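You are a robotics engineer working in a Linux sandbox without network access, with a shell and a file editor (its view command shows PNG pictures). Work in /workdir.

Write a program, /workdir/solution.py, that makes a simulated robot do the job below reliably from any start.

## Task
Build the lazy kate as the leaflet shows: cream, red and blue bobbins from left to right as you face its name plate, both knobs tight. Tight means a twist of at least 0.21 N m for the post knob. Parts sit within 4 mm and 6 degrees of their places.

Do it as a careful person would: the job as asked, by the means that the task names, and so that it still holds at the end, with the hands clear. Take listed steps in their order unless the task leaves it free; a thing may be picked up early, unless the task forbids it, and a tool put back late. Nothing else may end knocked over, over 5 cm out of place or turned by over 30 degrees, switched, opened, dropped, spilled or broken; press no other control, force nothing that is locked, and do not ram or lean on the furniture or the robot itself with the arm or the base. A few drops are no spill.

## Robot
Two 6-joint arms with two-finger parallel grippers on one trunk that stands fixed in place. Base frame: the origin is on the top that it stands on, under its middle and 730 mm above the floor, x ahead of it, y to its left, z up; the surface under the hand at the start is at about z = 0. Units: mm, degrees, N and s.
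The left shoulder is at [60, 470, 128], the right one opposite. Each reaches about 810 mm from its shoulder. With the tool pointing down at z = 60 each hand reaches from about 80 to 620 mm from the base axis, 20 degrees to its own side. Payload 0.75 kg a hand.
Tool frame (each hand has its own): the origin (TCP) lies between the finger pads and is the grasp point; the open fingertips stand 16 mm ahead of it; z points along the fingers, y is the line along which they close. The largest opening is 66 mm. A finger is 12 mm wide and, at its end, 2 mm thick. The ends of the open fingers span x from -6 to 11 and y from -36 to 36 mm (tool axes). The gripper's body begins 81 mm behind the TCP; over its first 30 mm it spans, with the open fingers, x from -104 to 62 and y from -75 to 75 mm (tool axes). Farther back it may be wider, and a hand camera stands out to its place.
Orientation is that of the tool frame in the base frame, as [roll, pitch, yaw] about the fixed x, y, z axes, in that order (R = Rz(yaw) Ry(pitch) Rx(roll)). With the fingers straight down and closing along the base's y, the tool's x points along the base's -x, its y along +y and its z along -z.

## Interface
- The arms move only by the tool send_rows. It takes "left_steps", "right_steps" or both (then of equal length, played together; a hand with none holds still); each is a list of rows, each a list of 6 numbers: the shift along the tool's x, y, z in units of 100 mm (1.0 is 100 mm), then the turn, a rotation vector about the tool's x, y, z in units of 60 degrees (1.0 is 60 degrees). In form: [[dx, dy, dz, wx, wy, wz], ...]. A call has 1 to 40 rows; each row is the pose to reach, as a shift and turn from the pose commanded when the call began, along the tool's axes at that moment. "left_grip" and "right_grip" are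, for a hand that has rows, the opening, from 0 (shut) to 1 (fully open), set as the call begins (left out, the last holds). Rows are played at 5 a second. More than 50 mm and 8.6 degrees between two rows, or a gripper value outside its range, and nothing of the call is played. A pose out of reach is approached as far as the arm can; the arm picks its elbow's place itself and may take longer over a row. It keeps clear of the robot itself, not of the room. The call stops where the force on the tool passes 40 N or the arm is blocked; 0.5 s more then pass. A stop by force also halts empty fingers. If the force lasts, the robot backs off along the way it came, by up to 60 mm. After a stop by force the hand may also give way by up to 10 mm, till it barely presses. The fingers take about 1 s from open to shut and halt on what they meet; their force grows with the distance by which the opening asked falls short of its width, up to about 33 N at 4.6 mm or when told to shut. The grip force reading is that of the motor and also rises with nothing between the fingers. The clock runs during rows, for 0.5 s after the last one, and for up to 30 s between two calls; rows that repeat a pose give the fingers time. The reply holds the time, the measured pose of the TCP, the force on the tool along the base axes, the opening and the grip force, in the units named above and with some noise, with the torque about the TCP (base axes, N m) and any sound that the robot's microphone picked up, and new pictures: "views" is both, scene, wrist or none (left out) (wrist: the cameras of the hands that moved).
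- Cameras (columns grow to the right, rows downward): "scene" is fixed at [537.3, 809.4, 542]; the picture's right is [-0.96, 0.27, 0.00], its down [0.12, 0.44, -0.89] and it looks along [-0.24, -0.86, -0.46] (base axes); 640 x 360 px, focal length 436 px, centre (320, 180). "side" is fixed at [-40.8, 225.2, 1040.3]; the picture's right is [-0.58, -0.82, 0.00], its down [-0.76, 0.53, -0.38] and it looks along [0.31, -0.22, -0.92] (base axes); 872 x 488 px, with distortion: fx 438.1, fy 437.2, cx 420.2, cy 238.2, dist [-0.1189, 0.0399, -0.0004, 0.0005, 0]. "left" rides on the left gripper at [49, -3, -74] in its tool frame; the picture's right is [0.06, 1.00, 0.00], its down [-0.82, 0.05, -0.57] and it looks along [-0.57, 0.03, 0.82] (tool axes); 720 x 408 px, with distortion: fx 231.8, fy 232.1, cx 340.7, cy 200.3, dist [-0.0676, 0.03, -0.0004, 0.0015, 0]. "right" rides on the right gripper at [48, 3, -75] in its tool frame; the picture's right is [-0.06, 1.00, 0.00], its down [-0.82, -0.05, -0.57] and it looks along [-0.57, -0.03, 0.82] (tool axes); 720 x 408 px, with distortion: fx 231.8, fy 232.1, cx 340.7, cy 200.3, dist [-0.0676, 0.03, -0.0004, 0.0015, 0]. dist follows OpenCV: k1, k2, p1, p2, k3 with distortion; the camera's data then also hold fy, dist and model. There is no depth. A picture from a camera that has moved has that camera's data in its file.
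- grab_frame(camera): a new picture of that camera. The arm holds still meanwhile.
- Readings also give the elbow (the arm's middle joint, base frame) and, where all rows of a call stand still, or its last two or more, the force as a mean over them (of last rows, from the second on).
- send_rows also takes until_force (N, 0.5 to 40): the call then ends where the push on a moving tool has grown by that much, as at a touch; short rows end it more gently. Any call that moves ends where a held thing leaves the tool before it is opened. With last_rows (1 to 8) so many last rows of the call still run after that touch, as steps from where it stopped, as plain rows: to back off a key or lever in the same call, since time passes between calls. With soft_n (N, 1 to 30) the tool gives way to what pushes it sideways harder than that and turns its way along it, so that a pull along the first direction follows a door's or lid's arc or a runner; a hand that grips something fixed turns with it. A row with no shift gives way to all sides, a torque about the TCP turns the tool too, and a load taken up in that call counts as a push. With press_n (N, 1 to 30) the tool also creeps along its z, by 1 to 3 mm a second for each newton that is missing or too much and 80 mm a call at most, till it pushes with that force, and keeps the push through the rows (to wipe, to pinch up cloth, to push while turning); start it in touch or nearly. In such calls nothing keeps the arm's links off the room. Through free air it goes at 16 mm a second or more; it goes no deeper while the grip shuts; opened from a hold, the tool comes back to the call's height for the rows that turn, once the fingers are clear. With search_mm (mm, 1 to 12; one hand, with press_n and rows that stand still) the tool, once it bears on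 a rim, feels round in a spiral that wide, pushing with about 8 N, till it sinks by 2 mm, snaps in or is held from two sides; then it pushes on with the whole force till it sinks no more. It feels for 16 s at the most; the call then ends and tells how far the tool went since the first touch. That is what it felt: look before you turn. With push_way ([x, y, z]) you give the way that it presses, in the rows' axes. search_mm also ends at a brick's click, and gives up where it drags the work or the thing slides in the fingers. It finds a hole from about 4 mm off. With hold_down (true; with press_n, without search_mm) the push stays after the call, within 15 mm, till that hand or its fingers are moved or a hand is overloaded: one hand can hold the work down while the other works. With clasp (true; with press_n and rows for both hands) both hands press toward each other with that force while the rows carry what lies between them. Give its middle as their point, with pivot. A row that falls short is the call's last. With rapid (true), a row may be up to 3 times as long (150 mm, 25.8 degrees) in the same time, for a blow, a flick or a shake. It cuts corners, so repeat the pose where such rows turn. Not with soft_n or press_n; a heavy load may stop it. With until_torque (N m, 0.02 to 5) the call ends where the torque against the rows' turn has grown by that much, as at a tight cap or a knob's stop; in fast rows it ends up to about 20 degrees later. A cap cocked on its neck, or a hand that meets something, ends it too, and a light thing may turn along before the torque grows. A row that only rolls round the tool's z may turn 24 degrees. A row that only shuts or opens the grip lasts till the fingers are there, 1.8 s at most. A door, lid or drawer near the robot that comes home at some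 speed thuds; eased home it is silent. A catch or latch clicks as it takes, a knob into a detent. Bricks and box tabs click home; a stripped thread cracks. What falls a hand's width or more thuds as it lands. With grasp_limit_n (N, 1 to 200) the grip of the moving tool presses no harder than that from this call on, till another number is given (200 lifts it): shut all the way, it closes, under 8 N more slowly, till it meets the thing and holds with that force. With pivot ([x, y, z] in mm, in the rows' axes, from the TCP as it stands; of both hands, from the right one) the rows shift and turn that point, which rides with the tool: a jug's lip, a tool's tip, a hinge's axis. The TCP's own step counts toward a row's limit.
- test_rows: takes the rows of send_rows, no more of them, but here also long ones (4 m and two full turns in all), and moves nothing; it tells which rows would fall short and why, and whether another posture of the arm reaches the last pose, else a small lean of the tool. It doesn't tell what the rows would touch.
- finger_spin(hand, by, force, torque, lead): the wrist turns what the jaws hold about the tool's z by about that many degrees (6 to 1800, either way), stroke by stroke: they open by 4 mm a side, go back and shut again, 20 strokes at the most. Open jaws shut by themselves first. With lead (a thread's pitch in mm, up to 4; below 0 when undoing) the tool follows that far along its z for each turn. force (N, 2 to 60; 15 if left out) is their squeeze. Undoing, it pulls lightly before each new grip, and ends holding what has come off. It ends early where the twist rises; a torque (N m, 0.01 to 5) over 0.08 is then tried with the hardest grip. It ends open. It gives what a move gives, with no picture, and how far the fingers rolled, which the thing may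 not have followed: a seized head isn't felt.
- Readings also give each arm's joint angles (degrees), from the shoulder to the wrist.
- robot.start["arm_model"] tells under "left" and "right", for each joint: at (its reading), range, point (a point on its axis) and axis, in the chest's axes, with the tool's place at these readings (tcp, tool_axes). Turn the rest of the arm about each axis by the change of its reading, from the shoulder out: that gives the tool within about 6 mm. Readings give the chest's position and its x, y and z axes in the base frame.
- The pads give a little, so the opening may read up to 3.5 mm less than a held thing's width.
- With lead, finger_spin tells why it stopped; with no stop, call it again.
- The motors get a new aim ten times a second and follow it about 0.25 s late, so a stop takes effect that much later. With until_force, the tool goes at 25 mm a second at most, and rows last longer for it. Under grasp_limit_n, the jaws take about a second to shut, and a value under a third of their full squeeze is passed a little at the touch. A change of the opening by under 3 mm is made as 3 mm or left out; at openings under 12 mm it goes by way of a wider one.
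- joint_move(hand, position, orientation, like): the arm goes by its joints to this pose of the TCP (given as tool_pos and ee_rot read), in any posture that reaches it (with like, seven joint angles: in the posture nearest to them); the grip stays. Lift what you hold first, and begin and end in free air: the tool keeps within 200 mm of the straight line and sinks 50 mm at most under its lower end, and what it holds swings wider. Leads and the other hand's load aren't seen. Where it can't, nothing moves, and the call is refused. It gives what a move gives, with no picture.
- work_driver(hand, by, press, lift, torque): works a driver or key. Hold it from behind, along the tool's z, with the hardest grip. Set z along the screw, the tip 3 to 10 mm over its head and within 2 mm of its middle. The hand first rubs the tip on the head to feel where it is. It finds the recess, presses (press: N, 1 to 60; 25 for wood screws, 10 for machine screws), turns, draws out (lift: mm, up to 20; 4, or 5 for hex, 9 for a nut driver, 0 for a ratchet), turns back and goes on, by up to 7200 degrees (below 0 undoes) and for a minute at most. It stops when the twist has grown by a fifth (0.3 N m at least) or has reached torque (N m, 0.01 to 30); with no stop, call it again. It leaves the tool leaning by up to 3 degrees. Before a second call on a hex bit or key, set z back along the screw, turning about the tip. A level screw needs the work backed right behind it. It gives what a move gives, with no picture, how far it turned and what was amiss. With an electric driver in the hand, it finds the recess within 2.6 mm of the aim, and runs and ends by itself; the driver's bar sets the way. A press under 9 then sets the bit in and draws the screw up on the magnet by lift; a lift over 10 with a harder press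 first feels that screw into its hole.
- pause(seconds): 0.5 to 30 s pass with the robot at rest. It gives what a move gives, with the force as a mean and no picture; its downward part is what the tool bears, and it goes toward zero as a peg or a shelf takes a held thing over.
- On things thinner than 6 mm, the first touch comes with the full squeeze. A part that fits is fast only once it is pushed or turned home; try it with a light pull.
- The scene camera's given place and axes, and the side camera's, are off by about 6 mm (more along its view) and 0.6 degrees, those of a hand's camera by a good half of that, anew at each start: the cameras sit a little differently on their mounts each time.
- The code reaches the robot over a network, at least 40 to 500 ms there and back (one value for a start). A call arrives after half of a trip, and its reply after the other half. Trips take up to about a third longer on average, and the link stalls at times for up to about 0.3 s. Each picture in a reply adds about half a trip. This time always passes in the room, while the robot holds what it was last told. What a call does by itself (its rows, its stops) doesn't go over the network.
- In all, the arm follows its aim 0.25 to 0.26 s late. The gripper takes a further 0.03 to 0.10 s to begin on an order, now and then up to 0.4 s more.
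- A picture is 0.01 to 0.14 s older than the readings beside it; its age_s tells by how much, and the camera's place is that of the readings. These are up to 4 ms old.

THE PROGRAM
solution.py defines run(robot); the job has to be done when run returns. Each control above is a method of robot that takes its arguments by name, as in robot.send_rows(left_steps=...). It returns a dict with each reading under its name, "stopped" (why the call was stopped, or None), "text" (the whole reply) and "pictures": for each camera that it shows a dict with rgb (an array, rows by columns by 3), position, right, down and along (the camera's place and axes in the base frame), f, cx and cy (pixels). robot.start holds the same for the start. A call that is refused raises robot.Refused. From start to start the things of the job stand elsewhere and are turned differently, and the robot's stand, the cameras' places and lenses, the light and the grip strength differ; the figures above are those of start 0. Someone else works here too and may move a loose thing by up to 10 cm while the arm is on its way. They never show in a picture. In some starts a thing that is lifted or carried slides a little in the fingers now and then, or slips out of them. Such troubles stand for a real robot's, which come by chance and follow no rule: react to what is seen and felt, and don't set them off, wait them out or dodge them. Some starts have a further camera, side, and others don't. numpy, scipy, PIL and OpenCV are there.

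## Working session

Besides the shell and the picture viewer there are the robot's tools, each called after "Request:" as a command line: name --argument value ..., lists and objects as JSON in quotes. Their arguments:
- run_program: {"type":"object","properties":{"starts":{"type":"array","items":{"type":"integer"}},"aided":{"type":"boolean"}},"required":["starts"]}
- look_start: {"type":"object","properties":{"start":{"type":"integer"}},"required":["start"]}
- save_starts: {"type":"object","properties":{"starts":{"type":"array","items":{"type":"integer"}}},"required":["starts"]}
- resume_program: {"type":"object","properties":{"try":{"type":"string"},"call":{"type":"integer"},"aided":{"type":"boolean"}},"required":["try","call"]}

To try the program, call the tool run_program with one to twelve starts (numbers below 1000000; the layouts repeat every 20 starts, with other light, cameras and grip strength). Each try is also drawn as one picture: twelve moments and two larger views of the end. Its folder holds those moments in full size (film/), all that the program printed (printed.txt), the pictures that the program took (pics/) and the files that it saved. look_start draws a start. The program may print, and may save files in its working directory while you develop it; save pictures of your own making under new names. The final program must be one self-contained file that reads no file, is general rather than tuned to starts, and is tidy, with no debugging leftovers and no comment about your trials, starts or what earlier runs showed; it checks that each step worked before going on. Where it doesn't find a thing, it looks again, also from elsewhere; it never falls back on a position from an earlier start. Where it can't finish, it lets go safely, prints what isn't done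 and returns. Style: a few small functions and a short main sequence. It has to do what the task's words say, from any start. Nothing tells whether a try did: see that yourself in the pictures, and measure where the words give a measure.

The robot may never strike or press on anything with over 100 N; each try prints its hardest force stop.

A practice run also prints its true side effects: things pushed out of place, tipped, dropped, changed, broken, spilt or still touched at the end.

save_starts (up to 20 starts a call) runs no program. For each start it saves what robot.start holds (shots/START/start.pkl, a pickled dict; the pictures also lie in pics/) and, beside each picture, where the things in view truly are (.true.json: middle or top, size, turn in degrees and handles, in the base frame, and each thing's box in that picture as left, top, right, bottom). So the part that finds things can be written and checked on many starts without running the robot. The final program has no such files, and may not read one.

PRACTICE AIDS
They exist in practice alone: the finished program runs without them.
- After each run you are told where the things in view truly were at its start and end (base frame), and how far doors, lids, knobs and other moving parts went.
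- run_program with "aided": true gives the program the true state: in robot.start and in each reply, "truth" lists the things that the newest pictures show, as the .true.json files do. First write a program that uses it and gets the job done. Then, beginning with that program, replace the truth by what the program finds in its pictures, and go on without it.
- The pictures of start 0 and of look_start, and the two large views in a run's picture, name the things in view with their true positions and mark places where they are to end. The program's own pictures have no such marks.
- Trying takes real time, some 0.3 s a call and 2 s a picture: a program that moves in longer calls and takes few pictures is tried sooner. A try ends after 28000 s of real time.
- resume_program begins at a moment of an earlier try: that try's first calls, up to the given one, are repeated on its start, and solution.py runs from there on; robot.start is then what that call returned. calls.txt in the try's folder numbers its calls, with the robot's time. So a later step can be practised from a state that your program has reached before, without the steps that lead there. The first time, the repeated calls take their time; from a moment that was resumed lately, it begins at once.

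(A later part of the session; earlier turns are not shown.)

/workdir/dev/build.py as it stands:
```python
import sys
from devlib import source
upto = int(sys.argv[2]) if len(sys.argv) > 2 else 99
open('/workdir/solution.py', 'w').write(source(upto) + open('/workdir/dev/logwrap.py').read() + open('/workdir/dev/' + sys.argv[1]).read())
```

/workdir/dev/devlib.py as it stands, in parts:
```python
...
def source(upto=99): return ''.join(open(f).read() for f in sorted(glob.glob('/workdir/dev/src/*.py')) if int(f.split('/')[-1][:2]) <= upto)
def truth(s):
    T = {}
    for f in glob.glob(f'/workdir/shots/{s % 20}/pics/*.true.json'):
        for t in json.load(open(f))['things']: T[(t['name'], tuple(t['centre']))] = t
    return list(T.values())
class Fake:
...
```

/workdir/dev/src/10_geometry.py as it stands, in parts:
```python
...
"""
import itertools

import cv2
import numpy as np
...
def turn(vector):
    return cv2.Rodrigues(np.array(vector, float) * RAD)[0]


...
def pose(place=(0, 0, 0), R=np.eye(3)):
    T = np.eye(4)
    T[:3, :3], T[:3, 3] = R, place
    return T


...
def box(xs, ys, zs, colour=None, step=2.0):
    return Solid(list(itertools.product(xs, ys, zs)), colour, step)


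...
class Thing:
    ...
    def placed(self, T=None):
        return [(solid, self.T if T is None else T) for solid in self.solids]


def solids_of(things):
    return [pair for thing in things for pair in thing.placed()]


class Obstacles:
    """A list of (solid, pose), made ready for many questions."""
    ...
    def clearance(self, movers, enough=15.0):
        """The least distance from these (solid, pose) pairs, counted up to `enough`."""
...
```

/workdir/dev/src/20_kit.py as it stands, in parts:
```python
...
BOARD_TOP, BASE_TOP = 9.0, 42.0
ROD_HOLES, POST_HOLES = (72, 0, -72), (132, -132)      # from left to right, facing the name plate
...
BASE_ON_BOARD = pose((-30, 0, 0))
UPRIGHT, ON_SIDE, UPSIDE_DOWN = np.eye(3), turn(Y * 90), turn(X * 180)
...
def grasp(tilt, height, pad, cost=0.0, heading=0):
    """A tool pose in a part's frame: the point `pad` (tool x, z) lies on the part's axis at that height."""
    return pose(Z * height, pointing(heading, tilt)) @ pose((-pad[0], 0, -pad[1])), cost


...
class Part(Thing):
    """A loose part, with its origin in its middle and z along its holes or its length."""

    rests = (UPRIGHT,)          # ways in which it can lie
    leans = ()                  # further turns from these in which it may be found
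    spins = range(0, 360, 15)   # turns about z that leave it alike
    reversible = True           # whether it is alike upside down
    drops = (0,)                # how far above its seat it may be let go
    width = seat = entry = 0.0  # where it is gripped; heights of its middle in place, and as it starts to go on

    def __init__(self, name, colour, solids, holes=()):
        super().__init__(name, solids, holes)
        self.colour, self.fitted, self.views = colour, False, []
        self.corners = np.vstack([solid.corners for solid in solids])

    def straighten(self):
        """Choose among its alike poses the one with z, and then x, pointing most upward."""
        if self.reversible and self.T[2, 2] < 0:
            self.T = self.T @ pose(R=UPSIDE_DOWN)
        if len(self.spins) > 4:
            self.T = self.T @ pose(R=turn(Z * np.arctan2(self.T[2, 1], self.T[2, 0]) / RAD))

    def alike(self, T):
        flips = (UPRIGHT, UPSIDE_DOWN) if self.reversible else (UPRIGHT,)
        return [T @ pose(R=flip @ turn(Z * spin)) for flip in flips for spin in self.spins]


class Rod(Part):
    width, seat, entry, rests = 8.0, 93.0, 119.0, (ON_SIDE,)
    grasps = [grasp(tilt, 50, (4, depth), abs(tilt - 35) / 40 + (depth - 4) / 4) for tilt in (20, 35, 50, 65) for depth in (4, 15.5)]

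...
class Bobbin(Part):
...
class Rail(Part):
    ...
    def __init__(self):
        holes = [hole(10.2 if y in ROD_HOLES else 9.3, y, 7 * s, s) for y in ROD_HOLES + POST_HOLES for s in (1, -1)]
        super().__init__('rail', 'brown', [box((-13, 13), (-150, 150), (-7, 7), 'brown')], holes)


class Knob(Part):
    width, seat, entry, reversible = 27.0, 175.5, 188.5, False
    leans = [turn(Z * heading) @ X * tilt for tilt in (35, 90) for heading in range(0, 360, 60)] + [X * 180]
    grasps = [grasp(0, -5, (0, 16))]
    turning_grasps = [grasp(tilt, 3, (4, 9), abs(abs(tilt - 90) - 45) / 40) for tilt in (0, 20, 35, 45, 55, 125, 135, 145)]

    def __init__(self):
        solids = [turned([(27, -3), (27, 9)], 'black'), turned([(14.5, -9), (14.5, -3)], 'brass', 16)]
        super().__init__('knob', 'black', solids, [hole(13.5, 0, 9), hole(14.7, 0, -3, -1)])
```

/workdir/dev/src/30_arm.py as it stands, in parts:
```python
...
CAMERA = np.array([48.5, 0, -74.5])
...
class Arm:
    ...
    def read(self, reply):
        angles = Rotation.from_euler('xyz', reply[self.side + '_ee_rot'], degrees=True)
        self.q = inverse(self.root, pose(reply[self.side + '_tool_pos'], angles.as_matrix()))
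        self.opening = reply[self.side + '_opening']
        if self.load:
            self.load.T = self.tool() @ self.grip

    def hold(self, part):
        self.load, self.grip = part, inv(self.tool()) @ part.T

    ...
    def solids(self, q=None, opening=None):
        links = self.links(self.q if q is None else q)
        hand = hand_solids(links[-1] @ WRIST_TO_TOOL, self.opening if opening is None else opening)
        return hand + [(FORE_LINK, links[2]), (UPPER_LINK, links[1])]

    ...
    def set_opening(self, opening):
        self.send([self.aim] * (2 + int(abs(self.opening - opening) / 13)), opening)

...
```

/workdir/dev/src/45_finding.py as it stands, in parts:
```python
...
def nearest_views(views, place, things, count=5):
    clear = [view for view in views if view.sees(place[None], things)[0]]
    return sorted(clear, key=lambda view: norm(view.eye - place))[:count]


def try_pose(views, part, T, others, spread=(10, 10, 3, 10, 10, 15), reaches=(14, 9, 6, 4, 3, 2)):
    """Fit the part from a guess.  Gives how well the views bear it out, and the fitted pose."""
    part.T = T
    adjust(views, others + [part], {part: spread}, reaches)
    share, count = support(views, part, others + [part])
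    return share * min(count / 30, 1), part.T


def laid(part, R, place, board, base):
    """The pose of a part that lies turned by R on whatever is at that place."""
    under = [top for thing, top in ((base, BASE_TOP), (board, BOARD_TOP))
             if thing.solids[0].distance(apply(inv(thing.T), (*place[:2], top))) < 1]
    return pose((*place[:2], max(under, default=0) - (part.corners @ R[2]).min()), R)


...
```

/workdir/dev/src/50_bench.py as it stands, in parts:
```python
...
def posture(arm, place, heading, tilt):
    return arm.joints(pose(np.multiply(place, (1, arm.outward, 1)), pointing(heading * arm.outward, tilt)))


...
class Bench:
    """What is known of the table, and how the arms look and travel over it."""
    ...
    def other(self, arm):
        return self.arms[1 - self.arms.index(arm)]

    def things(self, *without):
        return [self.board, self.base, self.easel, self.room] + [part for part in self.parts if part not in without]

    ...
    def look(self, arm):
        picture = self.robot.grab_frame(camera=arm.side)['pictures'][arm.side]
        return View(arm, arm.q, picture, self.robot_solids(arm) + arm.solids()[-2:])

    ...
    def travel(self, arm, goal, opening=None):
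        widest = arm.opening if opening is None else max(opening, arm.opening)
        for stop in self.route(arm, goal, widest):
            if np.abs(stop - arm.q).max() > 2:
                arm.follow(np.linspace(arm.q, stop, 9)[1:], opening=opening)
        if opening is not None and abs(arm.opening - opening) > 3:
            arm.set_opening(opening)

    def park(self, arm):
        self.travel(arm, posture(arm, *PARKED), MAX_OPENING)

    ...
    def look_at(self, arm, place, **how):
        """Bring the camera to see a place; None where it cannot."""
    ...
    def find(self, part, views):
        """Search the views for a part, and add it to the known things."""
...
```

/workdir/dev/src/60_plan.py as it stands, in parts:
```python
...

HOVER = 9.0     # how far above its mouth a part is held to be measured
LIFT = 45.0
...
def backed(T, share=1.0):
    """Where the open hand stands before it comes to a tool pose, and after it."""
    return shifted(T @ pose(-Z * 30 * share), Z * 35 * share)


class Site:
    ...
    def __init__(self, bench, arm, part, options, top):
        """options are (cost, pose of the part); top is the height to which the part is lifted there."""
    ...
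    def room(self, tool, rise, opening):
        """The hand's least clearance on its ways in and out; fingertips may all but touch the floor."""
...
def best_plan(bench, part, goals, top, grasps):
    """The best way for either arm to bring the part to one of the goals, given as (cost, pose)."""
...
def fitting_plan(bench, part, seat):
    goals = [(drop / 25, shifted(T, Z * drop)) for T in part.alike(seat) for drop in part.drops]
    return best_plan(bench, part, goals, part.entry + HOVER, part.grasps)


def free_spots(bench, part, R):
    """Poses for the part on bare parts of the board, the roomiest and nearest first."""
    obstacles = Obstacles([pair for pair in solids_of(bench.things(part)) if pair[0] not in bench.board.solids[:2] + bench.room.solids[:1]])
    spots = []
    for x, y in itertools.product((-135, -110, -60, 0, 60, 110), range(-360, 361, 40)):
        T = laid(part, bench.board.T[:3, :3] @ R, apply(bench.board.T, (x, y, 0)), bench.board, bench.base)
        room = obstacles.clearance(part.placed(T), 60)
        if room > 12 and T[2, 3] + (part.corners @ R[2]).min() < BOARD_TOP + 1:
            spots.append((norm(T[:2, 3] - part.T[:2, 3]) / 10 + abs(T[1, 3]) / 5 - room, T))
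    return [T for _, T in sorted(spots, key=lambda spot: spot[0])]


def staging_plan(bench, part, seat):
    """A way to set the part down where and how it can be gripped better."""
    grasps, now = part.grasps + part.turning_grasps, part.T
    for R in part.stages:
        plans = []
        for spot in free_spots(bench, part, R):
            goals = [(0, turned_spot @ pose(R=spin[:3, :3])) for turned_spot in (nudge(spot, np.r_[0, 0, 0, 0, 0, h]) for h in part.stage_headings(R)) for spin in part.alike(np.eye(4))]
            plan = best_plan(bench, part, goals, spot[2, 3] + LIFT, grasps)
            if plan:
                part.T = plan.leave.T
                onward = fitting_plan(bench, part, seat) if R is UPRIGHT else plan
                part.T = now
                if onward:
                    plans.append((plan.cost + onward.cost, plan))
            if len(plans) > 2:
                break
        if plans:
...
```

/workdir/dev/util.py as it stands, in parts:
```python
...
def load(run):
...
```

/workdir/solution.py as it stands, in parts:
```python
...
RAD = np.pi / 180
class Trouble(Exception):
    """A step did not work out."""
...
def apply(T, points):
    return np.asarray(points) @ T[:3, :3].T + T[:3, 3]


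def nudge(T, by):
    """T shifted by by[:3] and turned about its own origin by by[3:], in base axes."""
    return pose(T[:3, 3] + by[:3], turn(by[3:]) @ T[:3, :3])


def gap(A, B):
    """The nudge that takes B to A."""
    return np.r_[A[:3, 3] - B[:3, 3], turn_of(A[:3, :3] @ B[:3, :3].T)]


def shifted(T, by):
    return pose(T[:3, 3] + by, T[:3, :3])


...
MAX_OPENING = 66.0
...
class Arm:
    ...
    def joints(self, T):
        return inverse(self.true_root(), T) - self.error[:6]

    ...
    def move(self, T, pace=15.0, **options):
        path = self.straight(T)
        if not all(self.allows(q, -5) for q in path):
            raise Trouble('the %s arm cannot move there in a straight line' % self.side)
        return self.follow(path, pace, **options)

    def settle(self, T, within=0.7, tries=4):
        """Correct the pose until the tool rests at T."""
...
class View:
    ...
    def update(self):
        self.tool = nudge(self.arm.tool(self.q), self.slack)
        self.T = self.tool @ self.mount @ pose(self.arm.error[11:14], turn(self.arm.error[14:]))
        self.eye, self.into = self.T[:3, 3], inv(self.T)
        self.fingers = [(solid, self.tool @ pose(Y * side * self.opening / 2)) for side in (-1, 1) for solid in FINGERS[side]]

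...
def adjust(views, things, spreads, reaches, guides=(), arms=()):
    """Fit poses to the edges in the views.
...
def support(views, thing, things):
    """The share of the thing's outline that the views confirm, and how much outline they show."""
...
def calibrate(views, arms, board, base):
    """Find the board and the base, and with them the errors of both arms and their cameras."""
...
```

```bash
cd /workdir/dev; cat >> util.py <<'E'
def sub(f, a, b):
    f = '/workdir/dev/src/' + f if f[0].isdigit() else f
    s = open(f).read(); assert s.count(a) == 1, (f, a, s.count(a)); open(f, 'w').write(s.replace(a, b))
E
python3 - <<'E'
from util import sub
s = open('src/60_plan.py').read()
s = s[:s.index('def free_spots')] + '''def free_spots(bench, part, R):
    """Poses for the part on bare parts of the board, the roomiest and most central first."""
    floors = bench.board.solids[:2] + bench.room.solids[:1]
    obstacles, spots = Obstacles([pair for pair in solids_of(bench.things(part)) if pair[0] not in floors]), []
    headings = (0,) if R is UPRIGHT else range(0, 360, 45)
    for x, y, heading in itertools.product((-130, -60, 0, 55, 120), range(-360, 361, 60), headings):
        T = bench.board.T @ pose((x, y, BOARD_TOP - (part.corners @ R[2]).min()), turn(Z * heading) @ R)
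        if (room := obstacles.clearance(part.placed(T), 35)) > 10:
            spots.append((abs(T[1, 3]) / 20 + norm(T[:2, 3] - part.T[:2, 3]) / 30 - room, T))
    return [T for _, T in sorted(spots, key=lambda spot: spot[0])]


def staging_plan(bench, part, seat):
    """A way to set the part down where and how it can be gripped better."""
    now, plans = part.T, []
    for R in (*part.rests, ON_SIDE):
        for spot in free_spots(bench, part, R)[:16]:
            plan = best_plan(bench, part, [(0, T) for T in part.alike(spot)], spot[2, 3] + LIFT, part.grasps + part.turning_grasps)
            if plan:
                part.T = spot
                onward = fitting_plan(bench, part, seat)
                part.T = now
                plans.append((plan.cost + (onward.cost if onward else 50), plan))
        if plans:
            return min(plans, key=lambda entry: entry[0])[1]


'''
open('src/60_plan.py', 'w').write(s)
sub('10_geometry.py', 'import itertools\n', 'import itertools\nfrom collections import namedtuple\n')
sub('20_kit.py', """        return [T @ pose(R=flip @ turn(Z * spin)) for flip in flips for spin in self.spins]
""", """        return [T @ pose(R=flip @ turn(Z * spin)) for flip in flips for spin in self.spins]

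    def as_gripped(self):
        \"\"\"The poses that it may have once the fingers have shut on it, each with a cost.\"\"\"
        return [(0, T) for T in self.alike(self.T)]
""")
sub('20_kit.py', "    drops = (0,)                # how", "    turning_grasps = []         # further grasps, only for setting it down another way up\n    drops = (0,)                # how")
sub('20_kit.py', """        super().__init__('rail', 'brown', [box((-13, 13), (-150, 150), (-7, 7), 'brown')], holes)
""", """        super().__init__('rail', 'brown', [box((-13, 13), (-150, 150), (-7, 7), 'brown')], holes)

    def as_gripped(self):
        \"\"\"A hand that leans sideways, away from the leaflet, tips the rail over a lower edge.\"\"\"
        tipped = [(abs(roll) / 6, pose((np.sign(roll) * 13, 0, -7), turn(Y * roll)) @ pose((np.sign(roll) * -13, 0, 7)))
                  for roll in (0, 6, -6, 11, -11)]
        return [(cost, T) for cost, tip in tipped for T in self.alike(self.T @ tip)]
""")
sub('20_kit.py', """    turning_grasps = [grasp(tilt, 3, (4, 9), abs(abs(tilt - 90) - 45) / 40) for tilt in (0, 20, 35, 45, 55, 125, 135, 145)]""",
"""    turning_grasps = [grasp(tilt, 3, (4, depth), abs(abs(tilt - 90) - 45) / 40 + (depth - 10) / 4)
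                      for tilt in (-45, -25, 0, 25, 45, 60, -135, 120, 135) for depth in (10, 13.5)]""")
E
cat > p1.py <<'E'
from devlib import *
import time
exec(source(60))
START = pickle.load(open('/workdir/shots/0/start.pkl', 'rb'))
def world(s):
    st = pickle.load(open(f'/workdir/shots/{s % 20}/start.pkl', 'rb'))
    b = Bench(Fake(st)); T = truth(s)
    for a in b.arms: a.q = posture(a, *PARKED)
    b.board.T = b.easel.T = pose((335, [t for t in T if 'kit board' in t['name']][0]['centre'][1], 0)); b.base.T = b.board.T @ BASE_ON_BOARD
    for t in T:
        n = t['name'].split(); c = np.array(t['centre'], float)
        if n[-1] in ('base', 'board'): continue
        p = Bobbin(n[0]) if n[-1] == 'bobbin' else dict(rod=Rod, whorl=Whorl, post=Post, rail=Rail, knob=Knob)[n[-1]]()
        R = np.eye(3); tilt = t['tilt']
        if n[-1] == 'rail':
            R = turn(Z * (t['yaw'] + 90))
            if tilt > 30: R = turn(Y * tilt) @ R
            elif tilt > 5: R = turn(Y * tilt * np.sign(c[0] - 430)) @ R
        elif n[-1] == 'post': c[2] = 90.5
        elif tilt >= 90: R = turn(Z * t['yaw']) @ turn(Y * tilt)
        elif tilt:
            out = -X if c[0] < 180 else Y * np.sign(c[1]); R = turn(np.cross(Z, out) * tilt)
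        p.T = pose(c, R); b.parts.append(p)
    return b
def steps(b):
    def of(n): return sorted([p for p in b.parts if p.name == n], key=lambda p: -p.T[1, 3])
    L = list(zip(of('rod'), ROD_HOLES)) + list(zip(of('whorl'), ROD_HOLES)) + [(of(c + ' bobbin')[0], y) for c, y in zip(('cream', 'red', 'blue'), ROD_HOLES)]
    L += list(zip(of('post'), POST_HOLES)) + [(of('rail')[0], 0)] + list(zip(of('knob'), POST_HOLES))
    return [(p, b.base.T @ pose((0, y, p.seat))) for p, y in L]
def show(pl, seat=None):
    def d(T): z = T[:3, 2]; return 'h%.0f t%.0f' % (np.degrees(np.arctan2(-T[0, 1], T[1, 1])), np.degrees(np.arccos(-z[2])))
    return '%s c%.1f (%s o%.0f c%.1f)->(%s o%.0f c%.1f z%.0f)' % (pl.arm.side[0], pl.cost, d(pl.take.T @ pl.grasp), pl.take.opening, pl.take.cost, d(pl.leave.T @ pl.grasp), pl.leave.opening, pl.leave.cost, pl.leave.T[2, 3] - (seat[2, 3] if seat is not None else 0))
if __name__ == '__main__':
  lim = float(sys.argv[1])
  for s in map(int, sys.argv[2:]):
    b = world(s); t0 = time.time()
    for p, seat in steps(b):
        for k in range(3):
            t = time.time(); pl = fitting_plan(b, p, seat)
            if pl:
                if pl.cost > lim or k: print(s, p.name, p.T[:3, 3].round(), show(pl, seat), '%.1fs' % (time.time() - t))
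                break
            pl = staging_plan(b, p, seat)
            print(s, p.name, p.T[:3, 3].round(), 'STAGE', pl and (show(pl), pl.leave.T[:3, 3].round(), pl.leave.T[2, 2].round(1)), '%.1fs' % (time.time() - t))
            if not pl: break
            p.T = pl.leave.T
        p.T = seat
    print(s, 'total %.0fs' % (time.time() - t0))
E
export OMP_NUM_THREADS=1; python3 p1.py 0 0
```

```text
0 rod [ 395. -205.   86.] r c0.4 (h30 t35 o26 c0.3)->(h60 t35 o26 c0.1 z0) 0.1s
0 rod [ 395. -265.   86.] r c0.3 (h30 t35 o26 c0.2)->(h60 t35 o26 c0.0 z0) 0.1s
0 rod [ 395. -325.   86.] r c0.1 (h30 t35 o26 c0.1)->(h60 t35 o26 c0.0 z0) 0.1s
0 whorl [162.  99.  11.] l c1.7 (h-152 t15 o54 c0.3)->(h-90 t30 o54 c1.2 z20) 0.4s
0 whorl [ 328. -267.   14.] r c2.1 (h75 t30 o54 c0.6)->(h-0 t30 o54 c1.2 z20) 0.4s
0 whorl [ 248. -277.   14.] r c2.0 (h105 t30 o54 c0.6)->(h60 t30 o54 c1.1 z20) 0.4s
0 cream bobbin [290. 315.  55.] l c0.7 (h-60 t30 o66 c0.4)->(h-60 t30 o66 c0.0 z0) 0.1s
0 red bobbin [349. 236.  55.] l c0.9 (h-45 t15 o66 c0.0)->(h-75 t15 o66 c0.2 z0) 0.1s
0 blue bobbin [449. 351.  55.] l c1.4 (h-0 t30 o66 c0.3)->(h-60 t30 o66 c0.8 z15) 0.1s
0 post [225. 250.  90.] l c0.8 (h-90 t0 o40 c0.1)->(h-90 t0 o40 c0.1 z0) 0.0s
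0 post [ 225. -210.   90.] r c0.6 (h90 t15 o40 c0.2)->(h90 t15 o40 c0.2 z0) 0.0s
0 rail [ 455. -220.   16.] r c0.7 (h86 t20 o44 c0.6)->(h90 t20 o44 c0.1 z0) 0.0s
0 knob [222. 297.  18.] l c0.1 (h-75 t0 o45 c0.1)->(h-45 t0 o45 c0.0 z0) 0.0s
0 knob [ 310. -174.   18.] STAGE ('r c2.2 (h-45 t25 o45 c0.4)->(h30 t25 o45 c0.0 z18)', array([ 275., -340.,   18.]), np.float64(1.0)) 5.3s
0 knob [ 275. -340.   18.] r c0.0 (h30 t0 o45 c0.0)->(h60 t0 o45 c0.0 z0) 0.0s
0 total 7s
```

```bash
cd /workdir/dev; export OMP_NUM_THREADS=1; (python3 p1.py 3.5 1 2 3 4 5 6 7 8 9 > /tmp/o1 2>&1 & python3 p1.py 3.5 10 11 12 13 14 15 16 17 18 19 > /tmp/o2 2>&1; wait); cat /tmp/o1 /tmp/o2 | sed 's/np.float64//; s/array//' | grep -v total
```

```text
1 knob [196. 350.  18.] STAGE ('l c1.8 (h-45 t25 o45 c0.0)->(h-30 t25 o45 c0.0 z18)', ([335., 320.,  18.]), (1.0)) 4.7s
1 knob [335. 320.  18.] l c0.0 (h-30 t0 o45 c0.0)->(h-45 t0 o45 c0.0 z0) 0.0s
1 knob [ 159. -198.   13.] STAGE ('r c3.6 (h95 t47 o45 c1.9)->(h120 t45 o45 c0.8 z18)', ([ 455., -220.,   18.]), (1.0)) 3.6s
1 knob [ 455. -220.   18.] r c0.1 (h-15 t0 o45 c0.1)->(h60 t0 o45 c0.0 z0) 0.0s
4 rail [491. 249.  16.] l c4.3 (h-89 t30 o44 c3.9)->(h-90 t30 o44 c0.2 z0) 0.1s
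4 knob [ 157. -330.   13.] STAGE ('r c2.8 (h78 t33 o45 c0.1)->(h135 t60 o45 c1.4 z18)', ([ 455., -280.,   18.]), (1.0)) 3.2s
4 knob [ 455. -280.   18.] r c0.0 (h15 t0 o45 c0.0)->(h60 t0 o45 c0.0 z0) 0.0s
6 rail [506. -72.  14.] STAGE None 0.7s
6 knob [196. 358.  18.] STAGE ('l c1.9 (h-75 t25 o45 c0.1)->(h-15 t25 o45 c0.0 z18)', ([390., 370.,  18.]), (1.0)) 5.0s
6 knob [390. 370.  18.] l c0.0 (h-15 t0 o45 c0.0)->(h-45 t0 o45 c0.0 z0) 0.0s
7 whorl [ 158. -189.   10.] r c4.8 (h-0 t58 o54 c3.2)->(h15 t40 o54 c1.1 z6) 0.4s
7 rail [489.  54.  16.] STAGE None 1.2s
7 knob [180. 309.  18.] STAGE ('l c1.8 (h-135 t25 o45 c0.9)->(h-0 t25 o45 c0.4 z18)', ([390., 260.,  18.]), (1.0)) 4.4s
7 knob [390. 260.  18.] l c0.0 (h-30 t0 o45 c0.0)->(h-45 t0 o45 c0.0 z0) 0.0s
8 rail [409.  23.  20.] r c4.5 (h93 t29 o44 c4.0)->(h90 t30 o44 c0.2 z0) 0.1s
9 rail [464.  -9.  19.] STAGE None 0.9s
9 knob [221. -62.  18.] STAGE ('l c1.1 (h-15 t25 o45 c0.4)->(h-45 t25 o45 c0.2 z18)', ([ 205., -100.,   18.]), (1.0)) 3.5s
9 knob [ 205. -100.   18.] r c0.3 (h165 t0 o45 c0.2)->(h60 t0 o45 c0.0 z0) 0.1s
10 whorl [489. -43.  14.] r c4.0 (h-0 t30 o54 c0.4)->(h30 t30 o44 c3.4 z50) 0.4s
11 whorl [ 175. -178.   14.] r c4.6 (h-15 t48 o54 c1.6)->(h30 t48 o54 c2.3 z6) 0.4s
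11 whorl [ 430. -194.   14.] r c4.0 (h180 t15 o54 c1.8)->(h60 t15 o54 c2.0 z50) 0.4s
12 knob [157. 325.  11.] STAGE ('l c2.3 (h168 t11 o45 c1.5)->(h-105 t45 o45 c0.7 z18)', ([455., 220.,  18.]), (1.0)) 3.1s
12 knob [455. 220.  18.] l c0.0 (h-15 t0 o45 c0.0)->(h-60 t0 o45 c0.0 z0) 0.0s
13 knob [ 134. -107.    9.] STAGE ('r c5.2 (h-152 t45 o45 c3.4)->(h-0 t45 o45 c1.0 z22)', ([ 205., -100.,   22.]), (0.0)) 5.1s
13 knob [ 205. -100.   22.] STAGE ('r c1.4 (h-0 t30 o45 c0.5)->(h-0 t30 o45 c0.5 z22)', ([205.,  20.,  22.]), (0.0)) 6.9s
13 knob [205.  20.  22.] STAGE ('r c1.2 (h-0 t30 o45 c0.5)->(h45 t30 o45 c0.3 z22)', ([205.,  20.,  22.]), (0.0)) 7.4s
14 knob [ 160. -307.   11.] STAGE ('r c1.9 (h28 t12 o45 c0.1)->(h30 t25 o45 c0.0 z18)', ([ 275., -340.,   18.]), (1.0)) 2.9s
14 knob [ 275. -340.   18.] r c0.0 (h30 t0 o45 c0.0)->(h60 t0 o45 c0.0 z0) 0.0s
16 knob [171. 351.  18.] STAGE ('l c1.8 (h-60 t25 o45 c0.0)->(h-15 t25 o45 c0.0 z18)', ([390., 370.,  18.]), (1.0)) 4.5s
16 knob [390. 370.  18.] l c0.0 (h-15 t0 o45 c0.0)->(h-45 t0 o45 c0.0 z0) 0.0s
17 rail [486. 115.  16.] STAGE None 1.4s
17 knob [152. 299.   9.] STAGE ('l c3.1 (h-0 t25 o45 c1.4)->(h-30 t25 o45 c0.0 z18)', ([335., 320.,  18.]), (1.0)) 4.5s
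17 knob [335. 320.  18.] l c0.0 (h-30 t0 o45 c0.0)->(h-45 t0 o45 c0.0 z0) 0.0s
18 knob [155. 344.   9.] STAGE ('l c4.1 (h-0 t25 o45 c2.3)->(h-30 t25 o45 c0.0 z18)', ([335., 320.,  18.]), (1.0)) 4.8s
18 knob [335. 320.  18.] l c0.0 (h-30 t0 o45 c0.0)->(h-45 t0 o45 c0.0 z0) 0.0s
```

```bash
cd /workdir/dev; python3 - <<'E'
from util import sub
s = open('src/60_plan.py').read()
s = s[:s.index('def staging_plan')] + '''def moving_plan(bench, part, spot):
    return best_plan(bench, part, [(0, T) for T in part.alike(spot)], spot[2, 3] + LIFT, part.grasps + part.turning_grasps)


def staging_plan(bench, part, seat):
    """A way to set the part down where and how it can be gripped better."""
    now, plans = part.T, []
    for R in (*part.rests, ON_SIDE):
        for spot in free_spots(bench, part, R)[:16]:
            if plan := moving_plan(bench, part, spot):
                part.T = spot
                onward = fitting_plan(bench, part, seat)
                if R is not part.rests[0] and not onward:
                    onward = moving_plan(bench, part, laid(part, part.rests[0], spot[:3, 3], bench.board, bench.base))
                part.T = now
                if onward:
                    plans.append((plan.cost + onward.cost, plan))
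        if plans:
            return min(plans, key=lambda entry: entry[0])[1]


'''
open('src/60_plan.py', 'w').write(s)
sub('20_kit.py', "(-45, -25, 0, 25, 45, 60, -135, 120, 135)", "(-35, 0, 25, 45, 55, -135, 125, 135, 145)")
sub('60_plan.py', "HOVER = 9.0     # how far above its mouth a part is held to be measured", "HOVER = 25.0    # how far above its mouth a part is first measured")
E
cat > src/70_work.py <<'E'
# ---------------------------------------------------------------- the work

def at_height(T, z):
    return shifted(T, Z * (z - T[2, 3]))


def carry(arm, T, pace=15.0, **options):
    """Move the part in the hand straight to a pose."""
    arm.move(T @ inv(arm.grip), pace, **options)


def check_hold(arm, part):
    if not -5.5 < arm.opening - part.width < 3:
        raise Trouble('the %s is not in the %s hand' % (part.name, arm.side))


def confirm(bench, arm, part):
    """Refit a loose part with a picture from where the hand is.  Gives the correction."""
    before, others, view = part.T, bench.things(part), bench.look(arm)
    try_pose([view] + nearest_views(part.views, before[:3, 3], others, 3), part, before, others, (3, 3, 1, 3, 3, 3), (12, 8, 5, 3, 2))
    share, count = support([view], part, others + [part])
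    say('confirm', part.name, share, count, gap(part.T, before))
    if share < 0.35 or count < 15:
        part.T = before
        raise Trouble('the %s is not where it was' % part.name)
    return part.T @ inv(before)


def pick_up(bench, part, plan):
    """Grip the part and lift it; False if it lies so differently that the plan no longer holds."""
    arm, stance = plan.arm, plan.take
    bench.travel(arm, arm.joints(backed(stance.T @ plan.grasp)), stance.opening)
    source = confirm(bench, arm, part) @ stance.T
    if norm(gap(source, stance.T)[:3]) > 5 or norm((source - stance.T)[:3, 2]) > 0.15:
        return False
    tool = source @ plan.grasp
    arm.move(backed(tool, 0.2), 12)
    arm.settle(backed(tool, 0.2), 1.5, 2)
    arm.move(tool, 5, touching=True)
    miss = gap(tool, arm.tool())
    arm.set_opening(0)
    say('grip', miss, arm.opening)
    check_hold(arm, part)
    part.T = source
    arm.hold(part)
    arm.grip = pose(arm.grip[:3, 3] * (1, 0, 1), plan.grasp[:3, :3].T)
    arm.move(shifted(arm.tool(), Z * LIFT), 7)
    check_hold(arm, part)
    return True


def let_go(arm, opening):
    arm.load = None
    arm.set_opening(opening)
    arm.move(backed(arm.tool()), 10)


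def set_down(bench, arm, stance):
    part = arm.load
    bench.travel(arm, arm.joints(shifted(stance.T, Z * LIFT) @ inv(arm.grip)))
    carry(arm, shifted(stance.T, Z * 8))
    carry(arm, shifted(stance.T, Z * -2), 4, touching=True)
    let_go(arm, stance.opening)
    part.T, part.views = stance.T, [bench.look(arm)]


def measure(bench, arm, views, mates):
    """Fit the part in the hand and the parts that it goes onto.  Gives how well the views agree."""
    part, axes = arm.load, arm.tool()[:3, :3]
    spreads = {mate: (0.8, 0.8, 0.5, 0.6, 0.6, 0.5) for mate in mates}
    spreads[part] = block_diag(axes, axes) * (5, 1, 5, 1, 6, 1)
    adjust(views, bench.things(), spreads, (14, 9, 6, 4, 3, 2, 2), guides=[bench.base])
    arm.hold(part)
    return min(support([view], part, bench.things())[0] for view in views)


def lined_up(part, seat, mates):
    """The seat as the mates truly stand, turned as nearly like the part in the hand as may be."""
    if mates:
        tops = np.array([apply(mate.T, Z * 77) for mate in mates])
        seat = pose((*tops.mean(0)[:2], seat[2, 3]), seat[:3, :3])
        if len(mates) > 1:
            along = apply(inv(seat), tops[0]) - apply(inv(seat), tops[1])
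            seat = seat @ pose(R=turn(Z * np.arctan(-along[0] / along[1]) / RAD))
    if len(part.spins) > 4:
        return nudge(seat, np.r_[0, 0, 0, 0, 0, gap(part.T, seat)[5]])
    return min(part.alike(seat), key=lambda T: norm(gap(T, part.T)[3:]))


def watch(bench, arm, seat, mates, eyes):
    """Bring the other hand's camera to see the mouth that the part goes into."""
    part = arm.load
    down = lined_up(part, seat, mates) @ inv(arm.grip)
    ways = [at_height(down, z) for z in np.linspace(down[2, 3] + part.drops[0], arm.tool()[2, 3], 4)] + [backed(down)]
    swept = [pair for T in ways for pair in arm.solids(arm.joints(T), MAX_OPENING)]
    mouth = apply(mates[0].T, Z * 80) if len(mates) == 1 else np.r_[seat[:2, 3], part.entry + part.corners[:, 2].min() + 3]
    return bench.look_at(bench.other(arm), mouth, subject=[part, bench.base, *mates], keep_clear=swept, unlike=eyes, slopes=(15, 30, 45))


def line_up(bench, arm, seat, mates, eyes):
    """Bring the part in the hand to just above its mouth.  Gives the seat as measured."""
    part, helper = arm.load, bench.other(arm)
    side = watch(bench, arm, seat, mates, eyes + [apply(arm.tool(), CAMERA)])
    if side:
        eyes.append(side.eye)
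    for round_ in range(4):
        check_hold(arm, part)
        before = part.T
        views = [bench.look(arm)] + ([bench.look(helper) if round_ else side] if side else [])
        share = measure(bench, arm, views, mates)
        change = gap(part.T, before)
        say('measure', share, change, None if side is None else side.eye.round())
        goal = lined_up(part, seat, mates)
        hover = at_height(goal, part.entry + 4)
        if round_ and norm(change[:3]) < 1.2 and norm(gap(hover, part.T)[:2]) < 0.8:
            break
        carry(arm, hover, 8)
        arm.settle(hover @ inv(arm.grip), 0.8)
    return goal


def insert(bench, arm, seat, mates, stance):
    """Put the part in the hand into or onto its place."""
    part, eyes = arm.load, []
    bench.travel(arm, arm.joints(at_height(stance.T, part.entry + HOVER) @ inv(arm.grip)))
    for _ in range(5):
        goal = line_up(bench, arm, seat, mates, eyes)
        if isinstance(part, Knob):
            return screw_on(bench, arm, goal)
        carry(arm, at_height(goal, part.entry - 9), 3, touching=True)
        say('enter', gap(part.T, at_height(goal, part.entry - 9)))
        if part.T[2, 3] < part.entry - 4.5:
            bottom = nudge(stance.T, np.r_[0, 0, 0 if stance.T[2, 3] > seat[2, 3] else -2.5, 0, 0, gap(goal, stance.T)[5]])
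            carry(arm, bottom, 7, touching=True)
            say('bottom', gap(part.T, bottom))
            if part.T[2, 3] < stance.T[2, 3] + 4:
                return let_go(arm, stance.opening)
        carry(arm, at_height(goal, part.entry + 12), 7)
    raise Trouble('the %s does not go into its place' % part.name)


def screw_on(bench, arm, goal):
    part = arm.load
    carry(arm, at_height(goal, part.entry - 6), 3, touching=True)
    say('knob on', part.T[2, 3], arm.q)
    bench.look(bench.other(arm))
    for k in range(4):
        reply = bench.robot.finger_spin(hand=arm.side, by=1800, force=15, torque=0.3, lead=1.5)
        arm.read(reply)
        say('spin', reply['text'][:300], part.T[2, 3])
        bench.look(bench.other(arm))
        if reply['stopped'] or 'twist' in reply['text']:
            break
    arm.aim = arm.q.copy()
    let_go(arm, 45)


def is_seated(bench, part, seat, arm):
    """Look whether the part sits in its place."""
    others = bench.things(part)
    part.T = lined_up(part, seat, [])
    views = [bench.look(each) for each in bench.arms]
    share, T = try_pose(views, part, part.T, others, (1, 1, 3, 1, 1, 1), (9, 6, 4, 3, 2))
    miss = gap(T, lined_up(part, seat, []))
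    say('seated', share, miss)
    return share > 0.3 and norm(miss[:3]) < 3.5


def fit(bench, part, seat, mates):
    for _ in range(8):
        plan = fitting_plan(bench, part, seat)
        final = plan is not None
        plan = plan or staging_plan(bench, part, seat)
        if not plan:
            raise Trouble('the %s lies where no hand can grip it' % part.name)
        say('PLAN', part.name, final, plan.arm.side, plan.cost, part.T[:3, 3])
        bench.park(bench.other(plan.arm))
        if not pick_up(bench, part, plan):
            continue
        if not final:
            set_down(bench, plan.arm, plan.leave)
            continue
        insert(bench, plan.arm, seat, mates, plan.leave)
        part.fitted = is_seated(bench, part, seat, plan.arm)
        for arm in (bench.other(plan.arm), plan.arm):
            bench.park(arm)
        return


def take_stock(bench):
    """Find every part.  Gives the steps of the leaflet: part, place along the base, what it goes onto."""
    bobbins = [Bobbin(colour) for colour in ('cream', 'red', 'blue')]
    rail = Rail()
    posts, rods, whorls, knobs = ([kind() for _ in range(count)] for kind, count in ((Post, 2), (Rod, 3), (Whorl, 3), (Knob, 2)))
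    for part in posts + rods + bobbins[::-1] + [rail] + whorls + knobs:
        if not bench.find(part, bench.views):
            raise Trouble('a %s is nowhere to be seen' % part.name)
    for group in (posts, rods, whorls, knobs):
        group.sort(key=lambda part: -part.T[1, 3])
    steps = [(rod, y, []) for rod, y in zip(rods, ROD_HOLES)]
    steps += [(part, y, [rod]) for group in (whorls, bobbins) for part, y, rod in zip(group, ROD_HOLES, rods)]
    steps += [(post, y, []) for post, y in zip(posts, POST_HOLES)] + [(rail, 0, posts)]
    return steps + [(knob, y, [post]) for knob, y, post in zip(knobs, POST_HOLES, posts)]
E
cat > m1.py <<'E'
ROBOT = []
def say(*a):
    t = ' '.join('%.2f' % x if isinstance(x, float) else str(np.round(x, 1)) if isinstance(x, np.ndarray) else str(x) for x in a)
    r = ROBOT[0]; r.trace.append('%d t%.0f %s' % (len(r.log) - 1, r.now(), t))
    if len(ROBOT) > 1: r.note(**{'state': state(ROBOT[1])})
def state(b):
    return dict(board=b.board.T, base=b.base.T, arms=[dict(error=a.error, green=a.green, sag=a.sag.copy(), way=a.way.copy(), aim=a.aim.copy(), grip=a.grip, load=a.load and b.parts.index(a.load)) for a in b.arms],
                parts=[(p.name, p.T, p.fitted) for p in b.parts])
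def main(robot):
    ROBOT.append(robot)
    bench = Bench(robot); ROBOT.append(bench)
    bench.calibrate()
    steps = take_stock(bench)
    for part, y, mates in steps:
        fit(bench, part, bench.base.T @ pose((0, y, part.seat)), mates)
E
cat > logwrap.py <<'E'


# ---------------------------------------------------------------- DEV
import pickle, time, traceback
np.set_printoptions(precision=2, suppress=True, linewidth=200)
class Log:
    def __init__(s, robot):
        s._r = robot; s.start = robot.start; s.Refused = robot.Refused; s.log = [('start', {}, s._strip(robot.start))]; s.trace = []
    def _strip(s, r):
        r = dict(r)
        if r.get('pictures'):
            r['pictures'] = {c: {k: v for k, v in p.items() if k != 'rgb'} for c, p in r['pictures'].items()}
        return r
    def now(s): return next(r['time'] for _, _, r in s.log[::-1] if 'time' in r)
    def __getattr__(s, n):
        f = getattr(s._r, n)
        def g(**kw):
            r = f(**kw); s.log.append((n, kw, s._strip(r))); return r
        return g
    def note(s, **kw): s.log[-1][2].setdefault('note', {}).update(kw)
    def save(s):
        pickle.dump(s.log, open('log.pkl', 'wb')); open('trace.txt', 'w').write('\n'.join(s.trace) + '\n')
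def run(robot):
    robot = Log(robot)
    try: main(robot)
    except Exception: robot.trace.append(traceback.format_exc()[-1500:]); print(traceback.format_exc()[-200:])
    finally: robot.save()
E
export OMP_NUM_THREADS=1; python3 p1.py 3.5 13 1 4| sed 's/np.float64//; s/array//'; python3 build.py m1.py; python3 -c "
import ast; ast.parse(open('/workdir/solution.py').read())"; python3 -m pyflakes /workdir/solution.py 2>&1 | head
```

```text
13 knob [ 134. -107.    9.] STAGE None 6.4s
13 total 8s
1 knob [196. 350.  18.] STAGE ('l c2.0 (h-45 t35 o45 c0.0)->(h-30 t35 o45 c0.0 z18)', ([335., 320.,  18.]), (1.0)) 4.2s
1 knob [335. 320.  18.] l c0.0 (h-30 t0 o45 c0.0)->(h-45 t0 o45 c0.0 z0) 0.0s
1 knob [ 159. -198.   13.] STAGE ('r c2.2 (h95 t38 o45 c0.1)->(h120 t55 o45 c1.0 z18)', ([ 455., -220.,   18.]), (1.0)) 3.1s
1 knob [ 455. -220.   18.] r c0.1 (h-15 t0 o45 c0.1)->(h60 t0 o45 c0.0 z0) 0.0s
1 total 9s
4 rail [491. 249.  16.] l c4.3 (h-89 t30 o44 c3.9)->(h-90 t30 o44 c0.2 z0) 0.1s
4 knob [ 157. -330.   13.] STAGE ('r c2.5 (h78 t38 o45 c0.4)->(h120 t55 o45 c1.0 z18)', ([ 455., -220.,   18.]), (1.0)) 2.7s
4 knob [ 455. -220.   18.] r c0.1 (h-15 t0 o45 c0.1)->(h60 t0 o45 c0.0 z0) 0.0s
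4 total 5s
python3.13: No module named pyflakes
```

Request:
run_program --starts '[22,30]'

```text
start 22: the program ran to its end; ended at 260 s after 118 calls; force stops 0; side effects: none; picture: runs/008_start22/film.png
truly, at the start (base frame, mm): steel rod middle [395.0, -205.0, 86.0], turned -90.0 degrees; brake whorl middle [440.0, -261.0, 14.0], turned 174.0 degrees; cream yarn bobbin middle [290.0, 315.0, 55.0], turned -90.0 degrees; steel rod middle [395.0, -265.0, 86.0], turned -90.0 degrees; brake whorl middle [422.0, -389.0, 14.0], turned 65.0 degrees; red yarn bobbin middle [385.0, 298.0, 55.0], turned 46.0 degrees; steel rod middle [395.0, -325.0, 86.0], turned -90.0 degrees; brake whorl middle [263.0, -372.0, 14.0], turned 65.0 degrees; blue yarn bobbin middle [440.0, 405.0, 55.0], turned 83.0 degrees; post middle [225.0, 250.0, 91.0], turned -90.0 degrees; post middle [225.0, -210.0, 91.0], turned -90.0 degrees; top rail middle [430.0, 20.0, 22.0], turned -90.0 degrees; post knob middle [223.0, 398.0, 18.0], turned -114.0 degrees; post knob middle [332.0, -332.0, 18.0], turned 165.0 degrees; lazy kate base middle [305.0, 20.0, 26.0], turned -90.0 degrees; lazy kate kit board middle [335.0, 20.0, 19.0], turned -90.0 degrees
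truly, at the end (base frame, mm): steel rod middle [305.0, 92.0, 93.0], turned -35.0 degrees; brake whorl middle [440.0, -261.0, 14.0], turned 174.0 degrees; cream yarn bobbin middle [290.0, 315.0, 55.0], turned -90.0 degrees; steel rod middle [305.0, 20.0, 93.0], turned -51.0 degrees; brake whorl middle [422.0, -389.0, 14.0], turned 65.0 degrees; red yarn bobbin middle [385.0, 298.0, 55.0], turned 46.0 degrees; steel rod middle [305.0, -52.0, 93.0], turned -64.0 degrees; brake whorl middle [263.0, -372.0, 14.0], turned 65.0 degrees; blue yarn bobbin middle [440.0, 405.0, 55.0], turned 83.0 degrees; post middle [225.0, 250.0, 91.0], turned -90.0 degrees; post middle [225.0, -210.0, 91.0], turned -90.0 degrees; top rail middle [430.0, 20.0, 22.0], turned -90.0 degrees; post knob middle [223.0, 398.0, 18.0], turned -114.0 degrees; post knob middle [332.0, -332.0, 18.0], turned 165.0 degrees; lazy kate kit board middle [335.0, 20.0, 19.0], turned -90.0 degrees; lazy kate base middle [305.0, 20.0, 26.0], turned -90.0 degrees
ance.T
             ~~~~~~~^^^^^^^^^^^^^^^^^^
  File "solution.py", line 1124, in confirm
    raise Trouble('the %s is not where it was' % part.name)
<run_path>.Trouble: the whorl is not where it was

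start 30: the program ran to its end; ended at 263 s after 132 calls; force stops 0; side effects: none; picture: runs/008_start30/film.png
truly, at the start (base frame, mm): steel rod middle [395.0, -205.0, 86.0], turned -90.0 degrees; brake whorl middle [489.0, -43.0, 14.0], turned -37.0 degrees; cream yarn bobbin middle [290.0, 315.0, 55.0], turned -90.0 degrees; steel rod middle [395.0, -265.0, 86.0], turned -90.0 degrees; brake whorl middle [458.0, -243.0, 14.0], turned -105.0 degrees; red yarn bobbin middle [385.0, 257.0, 55.0], turned 144.0 degrees; steel rod middle [395.0, -325.0, 86.0], turned -90.0 degrees; brake whorl middle [270.0, -349.0, 14.0], turned -136.0 degrees; blue yarn bobbin middle [472.0, 344.0, 55.0], turned -116.0 degrees; post middle [225.0, 250.0, 91.0], turned -90.0 degrees; post middle [225.0, -210.0, 91.0], turned -90.0 degrees; top rail middle [430.0, 20.0, 22.0], turned -90.0 degrees; post knob middle [205.0, 402.0, 18.0], turned 85.0 degrees; post knob middle [187.0, -278.0, 18.0], turned -54.0 degrees; lazy kate base middle [305.0, 20.0, 26.0], turned -90.0 degrees; lazy kate kit board middle [335.0, 20.0, 19.0], turned -90.0 degrees
truly, at the end (base frame, mm): steel rod middle [303.0, 92.0, 93.0], turned -48.0 degrees; brake whorl middle [489.0, -43.0, 14.0], turned -37.0 degrees; cream yarn bobbin middle [290.0, 315.0, 55.0], turned -90.0 degrees; steel rod middle [305.0, 20.0, 93.0], turned -49.0 degrees; brake whorl middle [458.0, -243.0, 14.0], turned -105.0 degrees; red yarn bobbin middle [385.0, 257.0, 55.0], turned 144.0 degrees; steel rod middle [305.0, -52.0, 93.0], turned -47.0 degrees; brake whorl middle [270.0, -349.0, 14.0], turned -136.0 degrees; blue yarn bobbin middle [472.0, 344.0, 55.0], turned -116.0 degrees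; post middle [225.0, 250.0, 91.0], turned -90.0 degrees; post middle [225.0, -210.0, 91.0], turned -90.0 degrees; top rail middle [430.0, 20.0, 22.0], turned -90.0 degrees; post knob middle [205.0, 402.0, 18.0], turned 85.0 degrees; post knob middle [187.0, -278.0, 18.0], turned -54.0 degrees
^^^^^^^^^^^^^^^^^^^^^^^^^^^
  File "solution.py", line 1274, in fit
    raise Trouble('the %s lies where no hand can grip it' % part.name)
<run_path>.Trouble: the whorl lies where no hand can grip it
```

```bash
cd /workdir; wc dev/src/* solution.py; cat runs/008_start22/trace.txt | cut -c1-200 | head -40; cat runs/008_start30/trace.txt | cut -c1-200| head -40; ls runs/008_start22/pics | tail -5; tail -5 runs/008_start22/calls.txt
```

```text
   178    922   6885 dev/src/10_geometry.py
   141   1102   7091 dev/src/20_kit.py
   175   1117   8333 dev/src/30_arm.py
   242   1683  13203 dev/src/40_vision.py
    74    516   3662 dev/src/45_finding.py
   176   1011   8573 dev/src/50_bench.py
   113    745   5570 dev/src/60_plan.py
   203   1111   8864 dev/src/70_work.py
  1344   8422  64185 solution.py
  2646  16629 126366 total
36 t74 PLAN rod True right 0.35 [ 398.8 -207.2   85.7]
39 t102 confirm rod 0.79 90 [-1.2  0.2  0.6  0.2  0.5 -0.1]
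43 t110 grip [ 0.9 -0.7  0.3  0.2 -0.  -0.2] 6.40
48 t122 measure 0.41 [ 1.5  2.4 -0.6  1.5  0.2  0. ] [365. 200. 113.]
54 t128 measure 0.39 [-0.1 -0.5  0.4 -0.3 -0.  -0. ] [365. 200. 113.]
55 t131 enter [ 0.1  0.6  3.   0.2 -0.1 -0.2]
56 t133 bottom [ 0.1  0.5  2.4  0.1 -0.  -0.2]
60 t138 seated 0.65 [-0.3  0.4 -1.7 -0.1 -0.1  0. ]
62 t149 PLAN rod True right 0.23 [ 397.7 -266.6   85.9]
64 t152 confirm rod 0.76 98 [ 0.2 -0.3 -0.1  0.1  0.2 -0.3]
69 t161 grip [ 0.5  1.4 -1.  -0.3  0.3  0.3] 6.40
74 t173 measure 0.47 [ 1.4  1.4  0.1  1.8 -0.4  0.1] [440. 100. 132.]
80 t179 measure 0.48 [-0.2 -0.6  0.1 -0.   0.1  0. ] [440. 100. 132.]
81 t183 enter [ 0.1  0.1  0.9  0.2 -0.2 -0.3]
82 t185 bottom [ 0.1 -0.3  2.4  0.3 -0.2 -0.2]
86 t190 seated 0.60 [-0.2  0.  -0.4  0.1 -0.1  0. ]
88 t201 PLAN rod True right 0.16 [ 397.6 -326.8   85.9]
90 t204 confirm rod 0.70 99 [ 0.1 -0.1 -0.4  0.4  0.4  0.4]
93 t210 grip [-0.2 -0.8 -0.4 -0.1  0.2 -0.2] 6.40
99 t224 measure 0.57 [ 1.8  0.2  2.3  1.  -1.2 -0. ] [433.  76.  92.]
103 t228 measure 0.56 [-0.3 -0.7 -1.3  0.1 -0.2  0. ] [433.  76.  92.]
107 t231 measure 0.57 [-0.1  0.3  0.1  0.   0.  -0. ] [433.  76.  92.]
108 t234 enter [ 0.4  1.4  2.8  0.5 -0.1 -0.1]
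109 t236 bottom [ 0.9  1.9  2.8  0.6 -0.1 -0.3]
113 t241 seated 0.66 [ 0.2 -0.1 -0.4  0.2 -0.2  0. ]
116 t253 PLAN whorl True right 2.91 [ 443.  -263.2   13.8]
118 t260 confirm whorl 0.20 81 [-0.1 -0.1  0.2 -0.4  0.4 -0.1]
Traceback (most recent call last):
  File "solution.py", line 1327, in run
    try: main(robot)
         ~~~~^^^^^^^
  File "solution.py", line 1344, in main
    fit(bench, part, bench.base.T @ pose((0, y, part.seat)), mates)
    ~~~^^^^^^^^^^^^^^^^^^^^^^^^^^^^^^^^^^^^^^^^^^^^^^^^^^^^^^^^^^^^
  File "solution.py", line 1277, in fit
    if not pick_up(bench, part, plan):
           ~~~~~~~^^^^^^^^^^^^^^^^^^^
  File "solution.py", line 1132, in pick_up
    source = confirm(bench, arm, part) @ stance.T
             ~~~~~~~^^^^^^^^^^^^^^^^^^
36 t73 PLAN rod True right 0.23 [ 396.  -202.7   85.6]
39 t101 confirm rod 0.75 89 [-0.2 -0.  -0.   0.  -0.1 -0.4]
42 t107 grip [-0.2 -1.3 -0.  -0.1  0.1 -0.2] 6.50
47 t120 measure 0.46 [ 0.6  2.8 -1.8  0.2  0.6 -0. ] [393. 185. 122.]
53 t126 measure 0.47 [-0.3 -0.6  0.  -0.3  0.3 -0. ] [393. 185. 122.]
54 t129 enter [-0.8 -0.7 -0.4 -0.1  0.2  0.3]
55 t131 bottom [-0.4 -0.1  0.6 -0.5 -0.  -0. ]
59 t136 seated 0.64 [-1.   0.2 -2.1 -0.3 -1.3  0. ]
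61 t146 PLAN rod True right 0.15 [ 396.3 -262.5   85.5]
63 t150 confirm rod 0.75 91 [ 0.1 -0.1 -0.7  0.2  0.1 -0.3]
66 t156 grip [-0.2  0.4  0.2 -0.1  0.1 -0.1] 6.70
71 t168 measure 0.56 [0.3 2.8 1.6 1.  0.2 0. ] [448. 107. 143.]
77 t174 measure 0.51 [-0.  -0.7 -0.3 -0.1  0.1  0. ] [448. 107. 143.]
83 t179 measure 0.48 [-0.1 -0.2 -0.8 -0.1  0.1  0. ] [448. 107. 143.]
88 t183 measure 0.49 [-0.4 -0.2  0.6  0.  -0.1 -0. ] [448. 107. 143.]
93 t191 enter [ 0.5  0.8  1.6  0.2 -0.1  0.2]
94 t192 bottom [ 0.3  0.6  2.7  0.2 -0.2 -0. ]
98 t197 seated 0.67 [ 0.4 -0.7 -0.9  0.2 -0.1  0. ]
100 t207 PLAN rod True right 0.07 [ 396.8 -322.3   85.6]
102 t210 confirm rod 0.83 93 [ 0.5 -0.8 -0.9 -0.1 -0.  -1.2]
107 t219 grip [-0.2  0.1 -1.4  0.   0.4 -0.1] 6.70
113 t233 measure 0.63 [-1.   1.1 -1.7  1.1  0.1 -0. ] [432.  80.  94.]
119 t238 measure 0.60 [ 0.8 -0.   2.2 -0.2  0.  -0. ] [432.  80.  94.]
123 t241 measure 0.58 [-0.  -0.   0.1  0.1 -0.  -0. ] [432.  80.  94.]
124 t245 enter [ 0.9 -0.1  0.7  0.3 -0.1  0.3]
125 t247 bottom [ 1.5  1.3  2.9  0.4 -0.3 -0.2]
129 t251 seated 0.69 [ 0.6 -0.3  1.1  0.1 -0.1  0. ]
Traceback (most recent call last):
  File "solution.py", line 1327, in run
    try: main(robot)
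         ~~~~^^^^^^^
  File "solution.py", line 1344, in main
    fit(bench, part, bench.base.T @ pose((0, y, part.seat)), mates)
    ~~~^^^^^^^^^^^^^^^^^^^^^^^^^^^^^^^^^^^^^^^^^^^^^^^^^^^^^^^^^^^^
  File "solution.py", line 1274, in fit
    raise Trouble('the %s lies where no hand can grip it' % part.name)
<run_path>.Trouble: the whorl lies where no hand can grip it

138_left.png
139_right.json
139_right.png
145_right.json
145_right.png
114 243.4 s send_rows
115 249.5 s send_rows
116 253.2 s send_rows
117 260.0 s send_rows
118 260.2 s grab_frame
```

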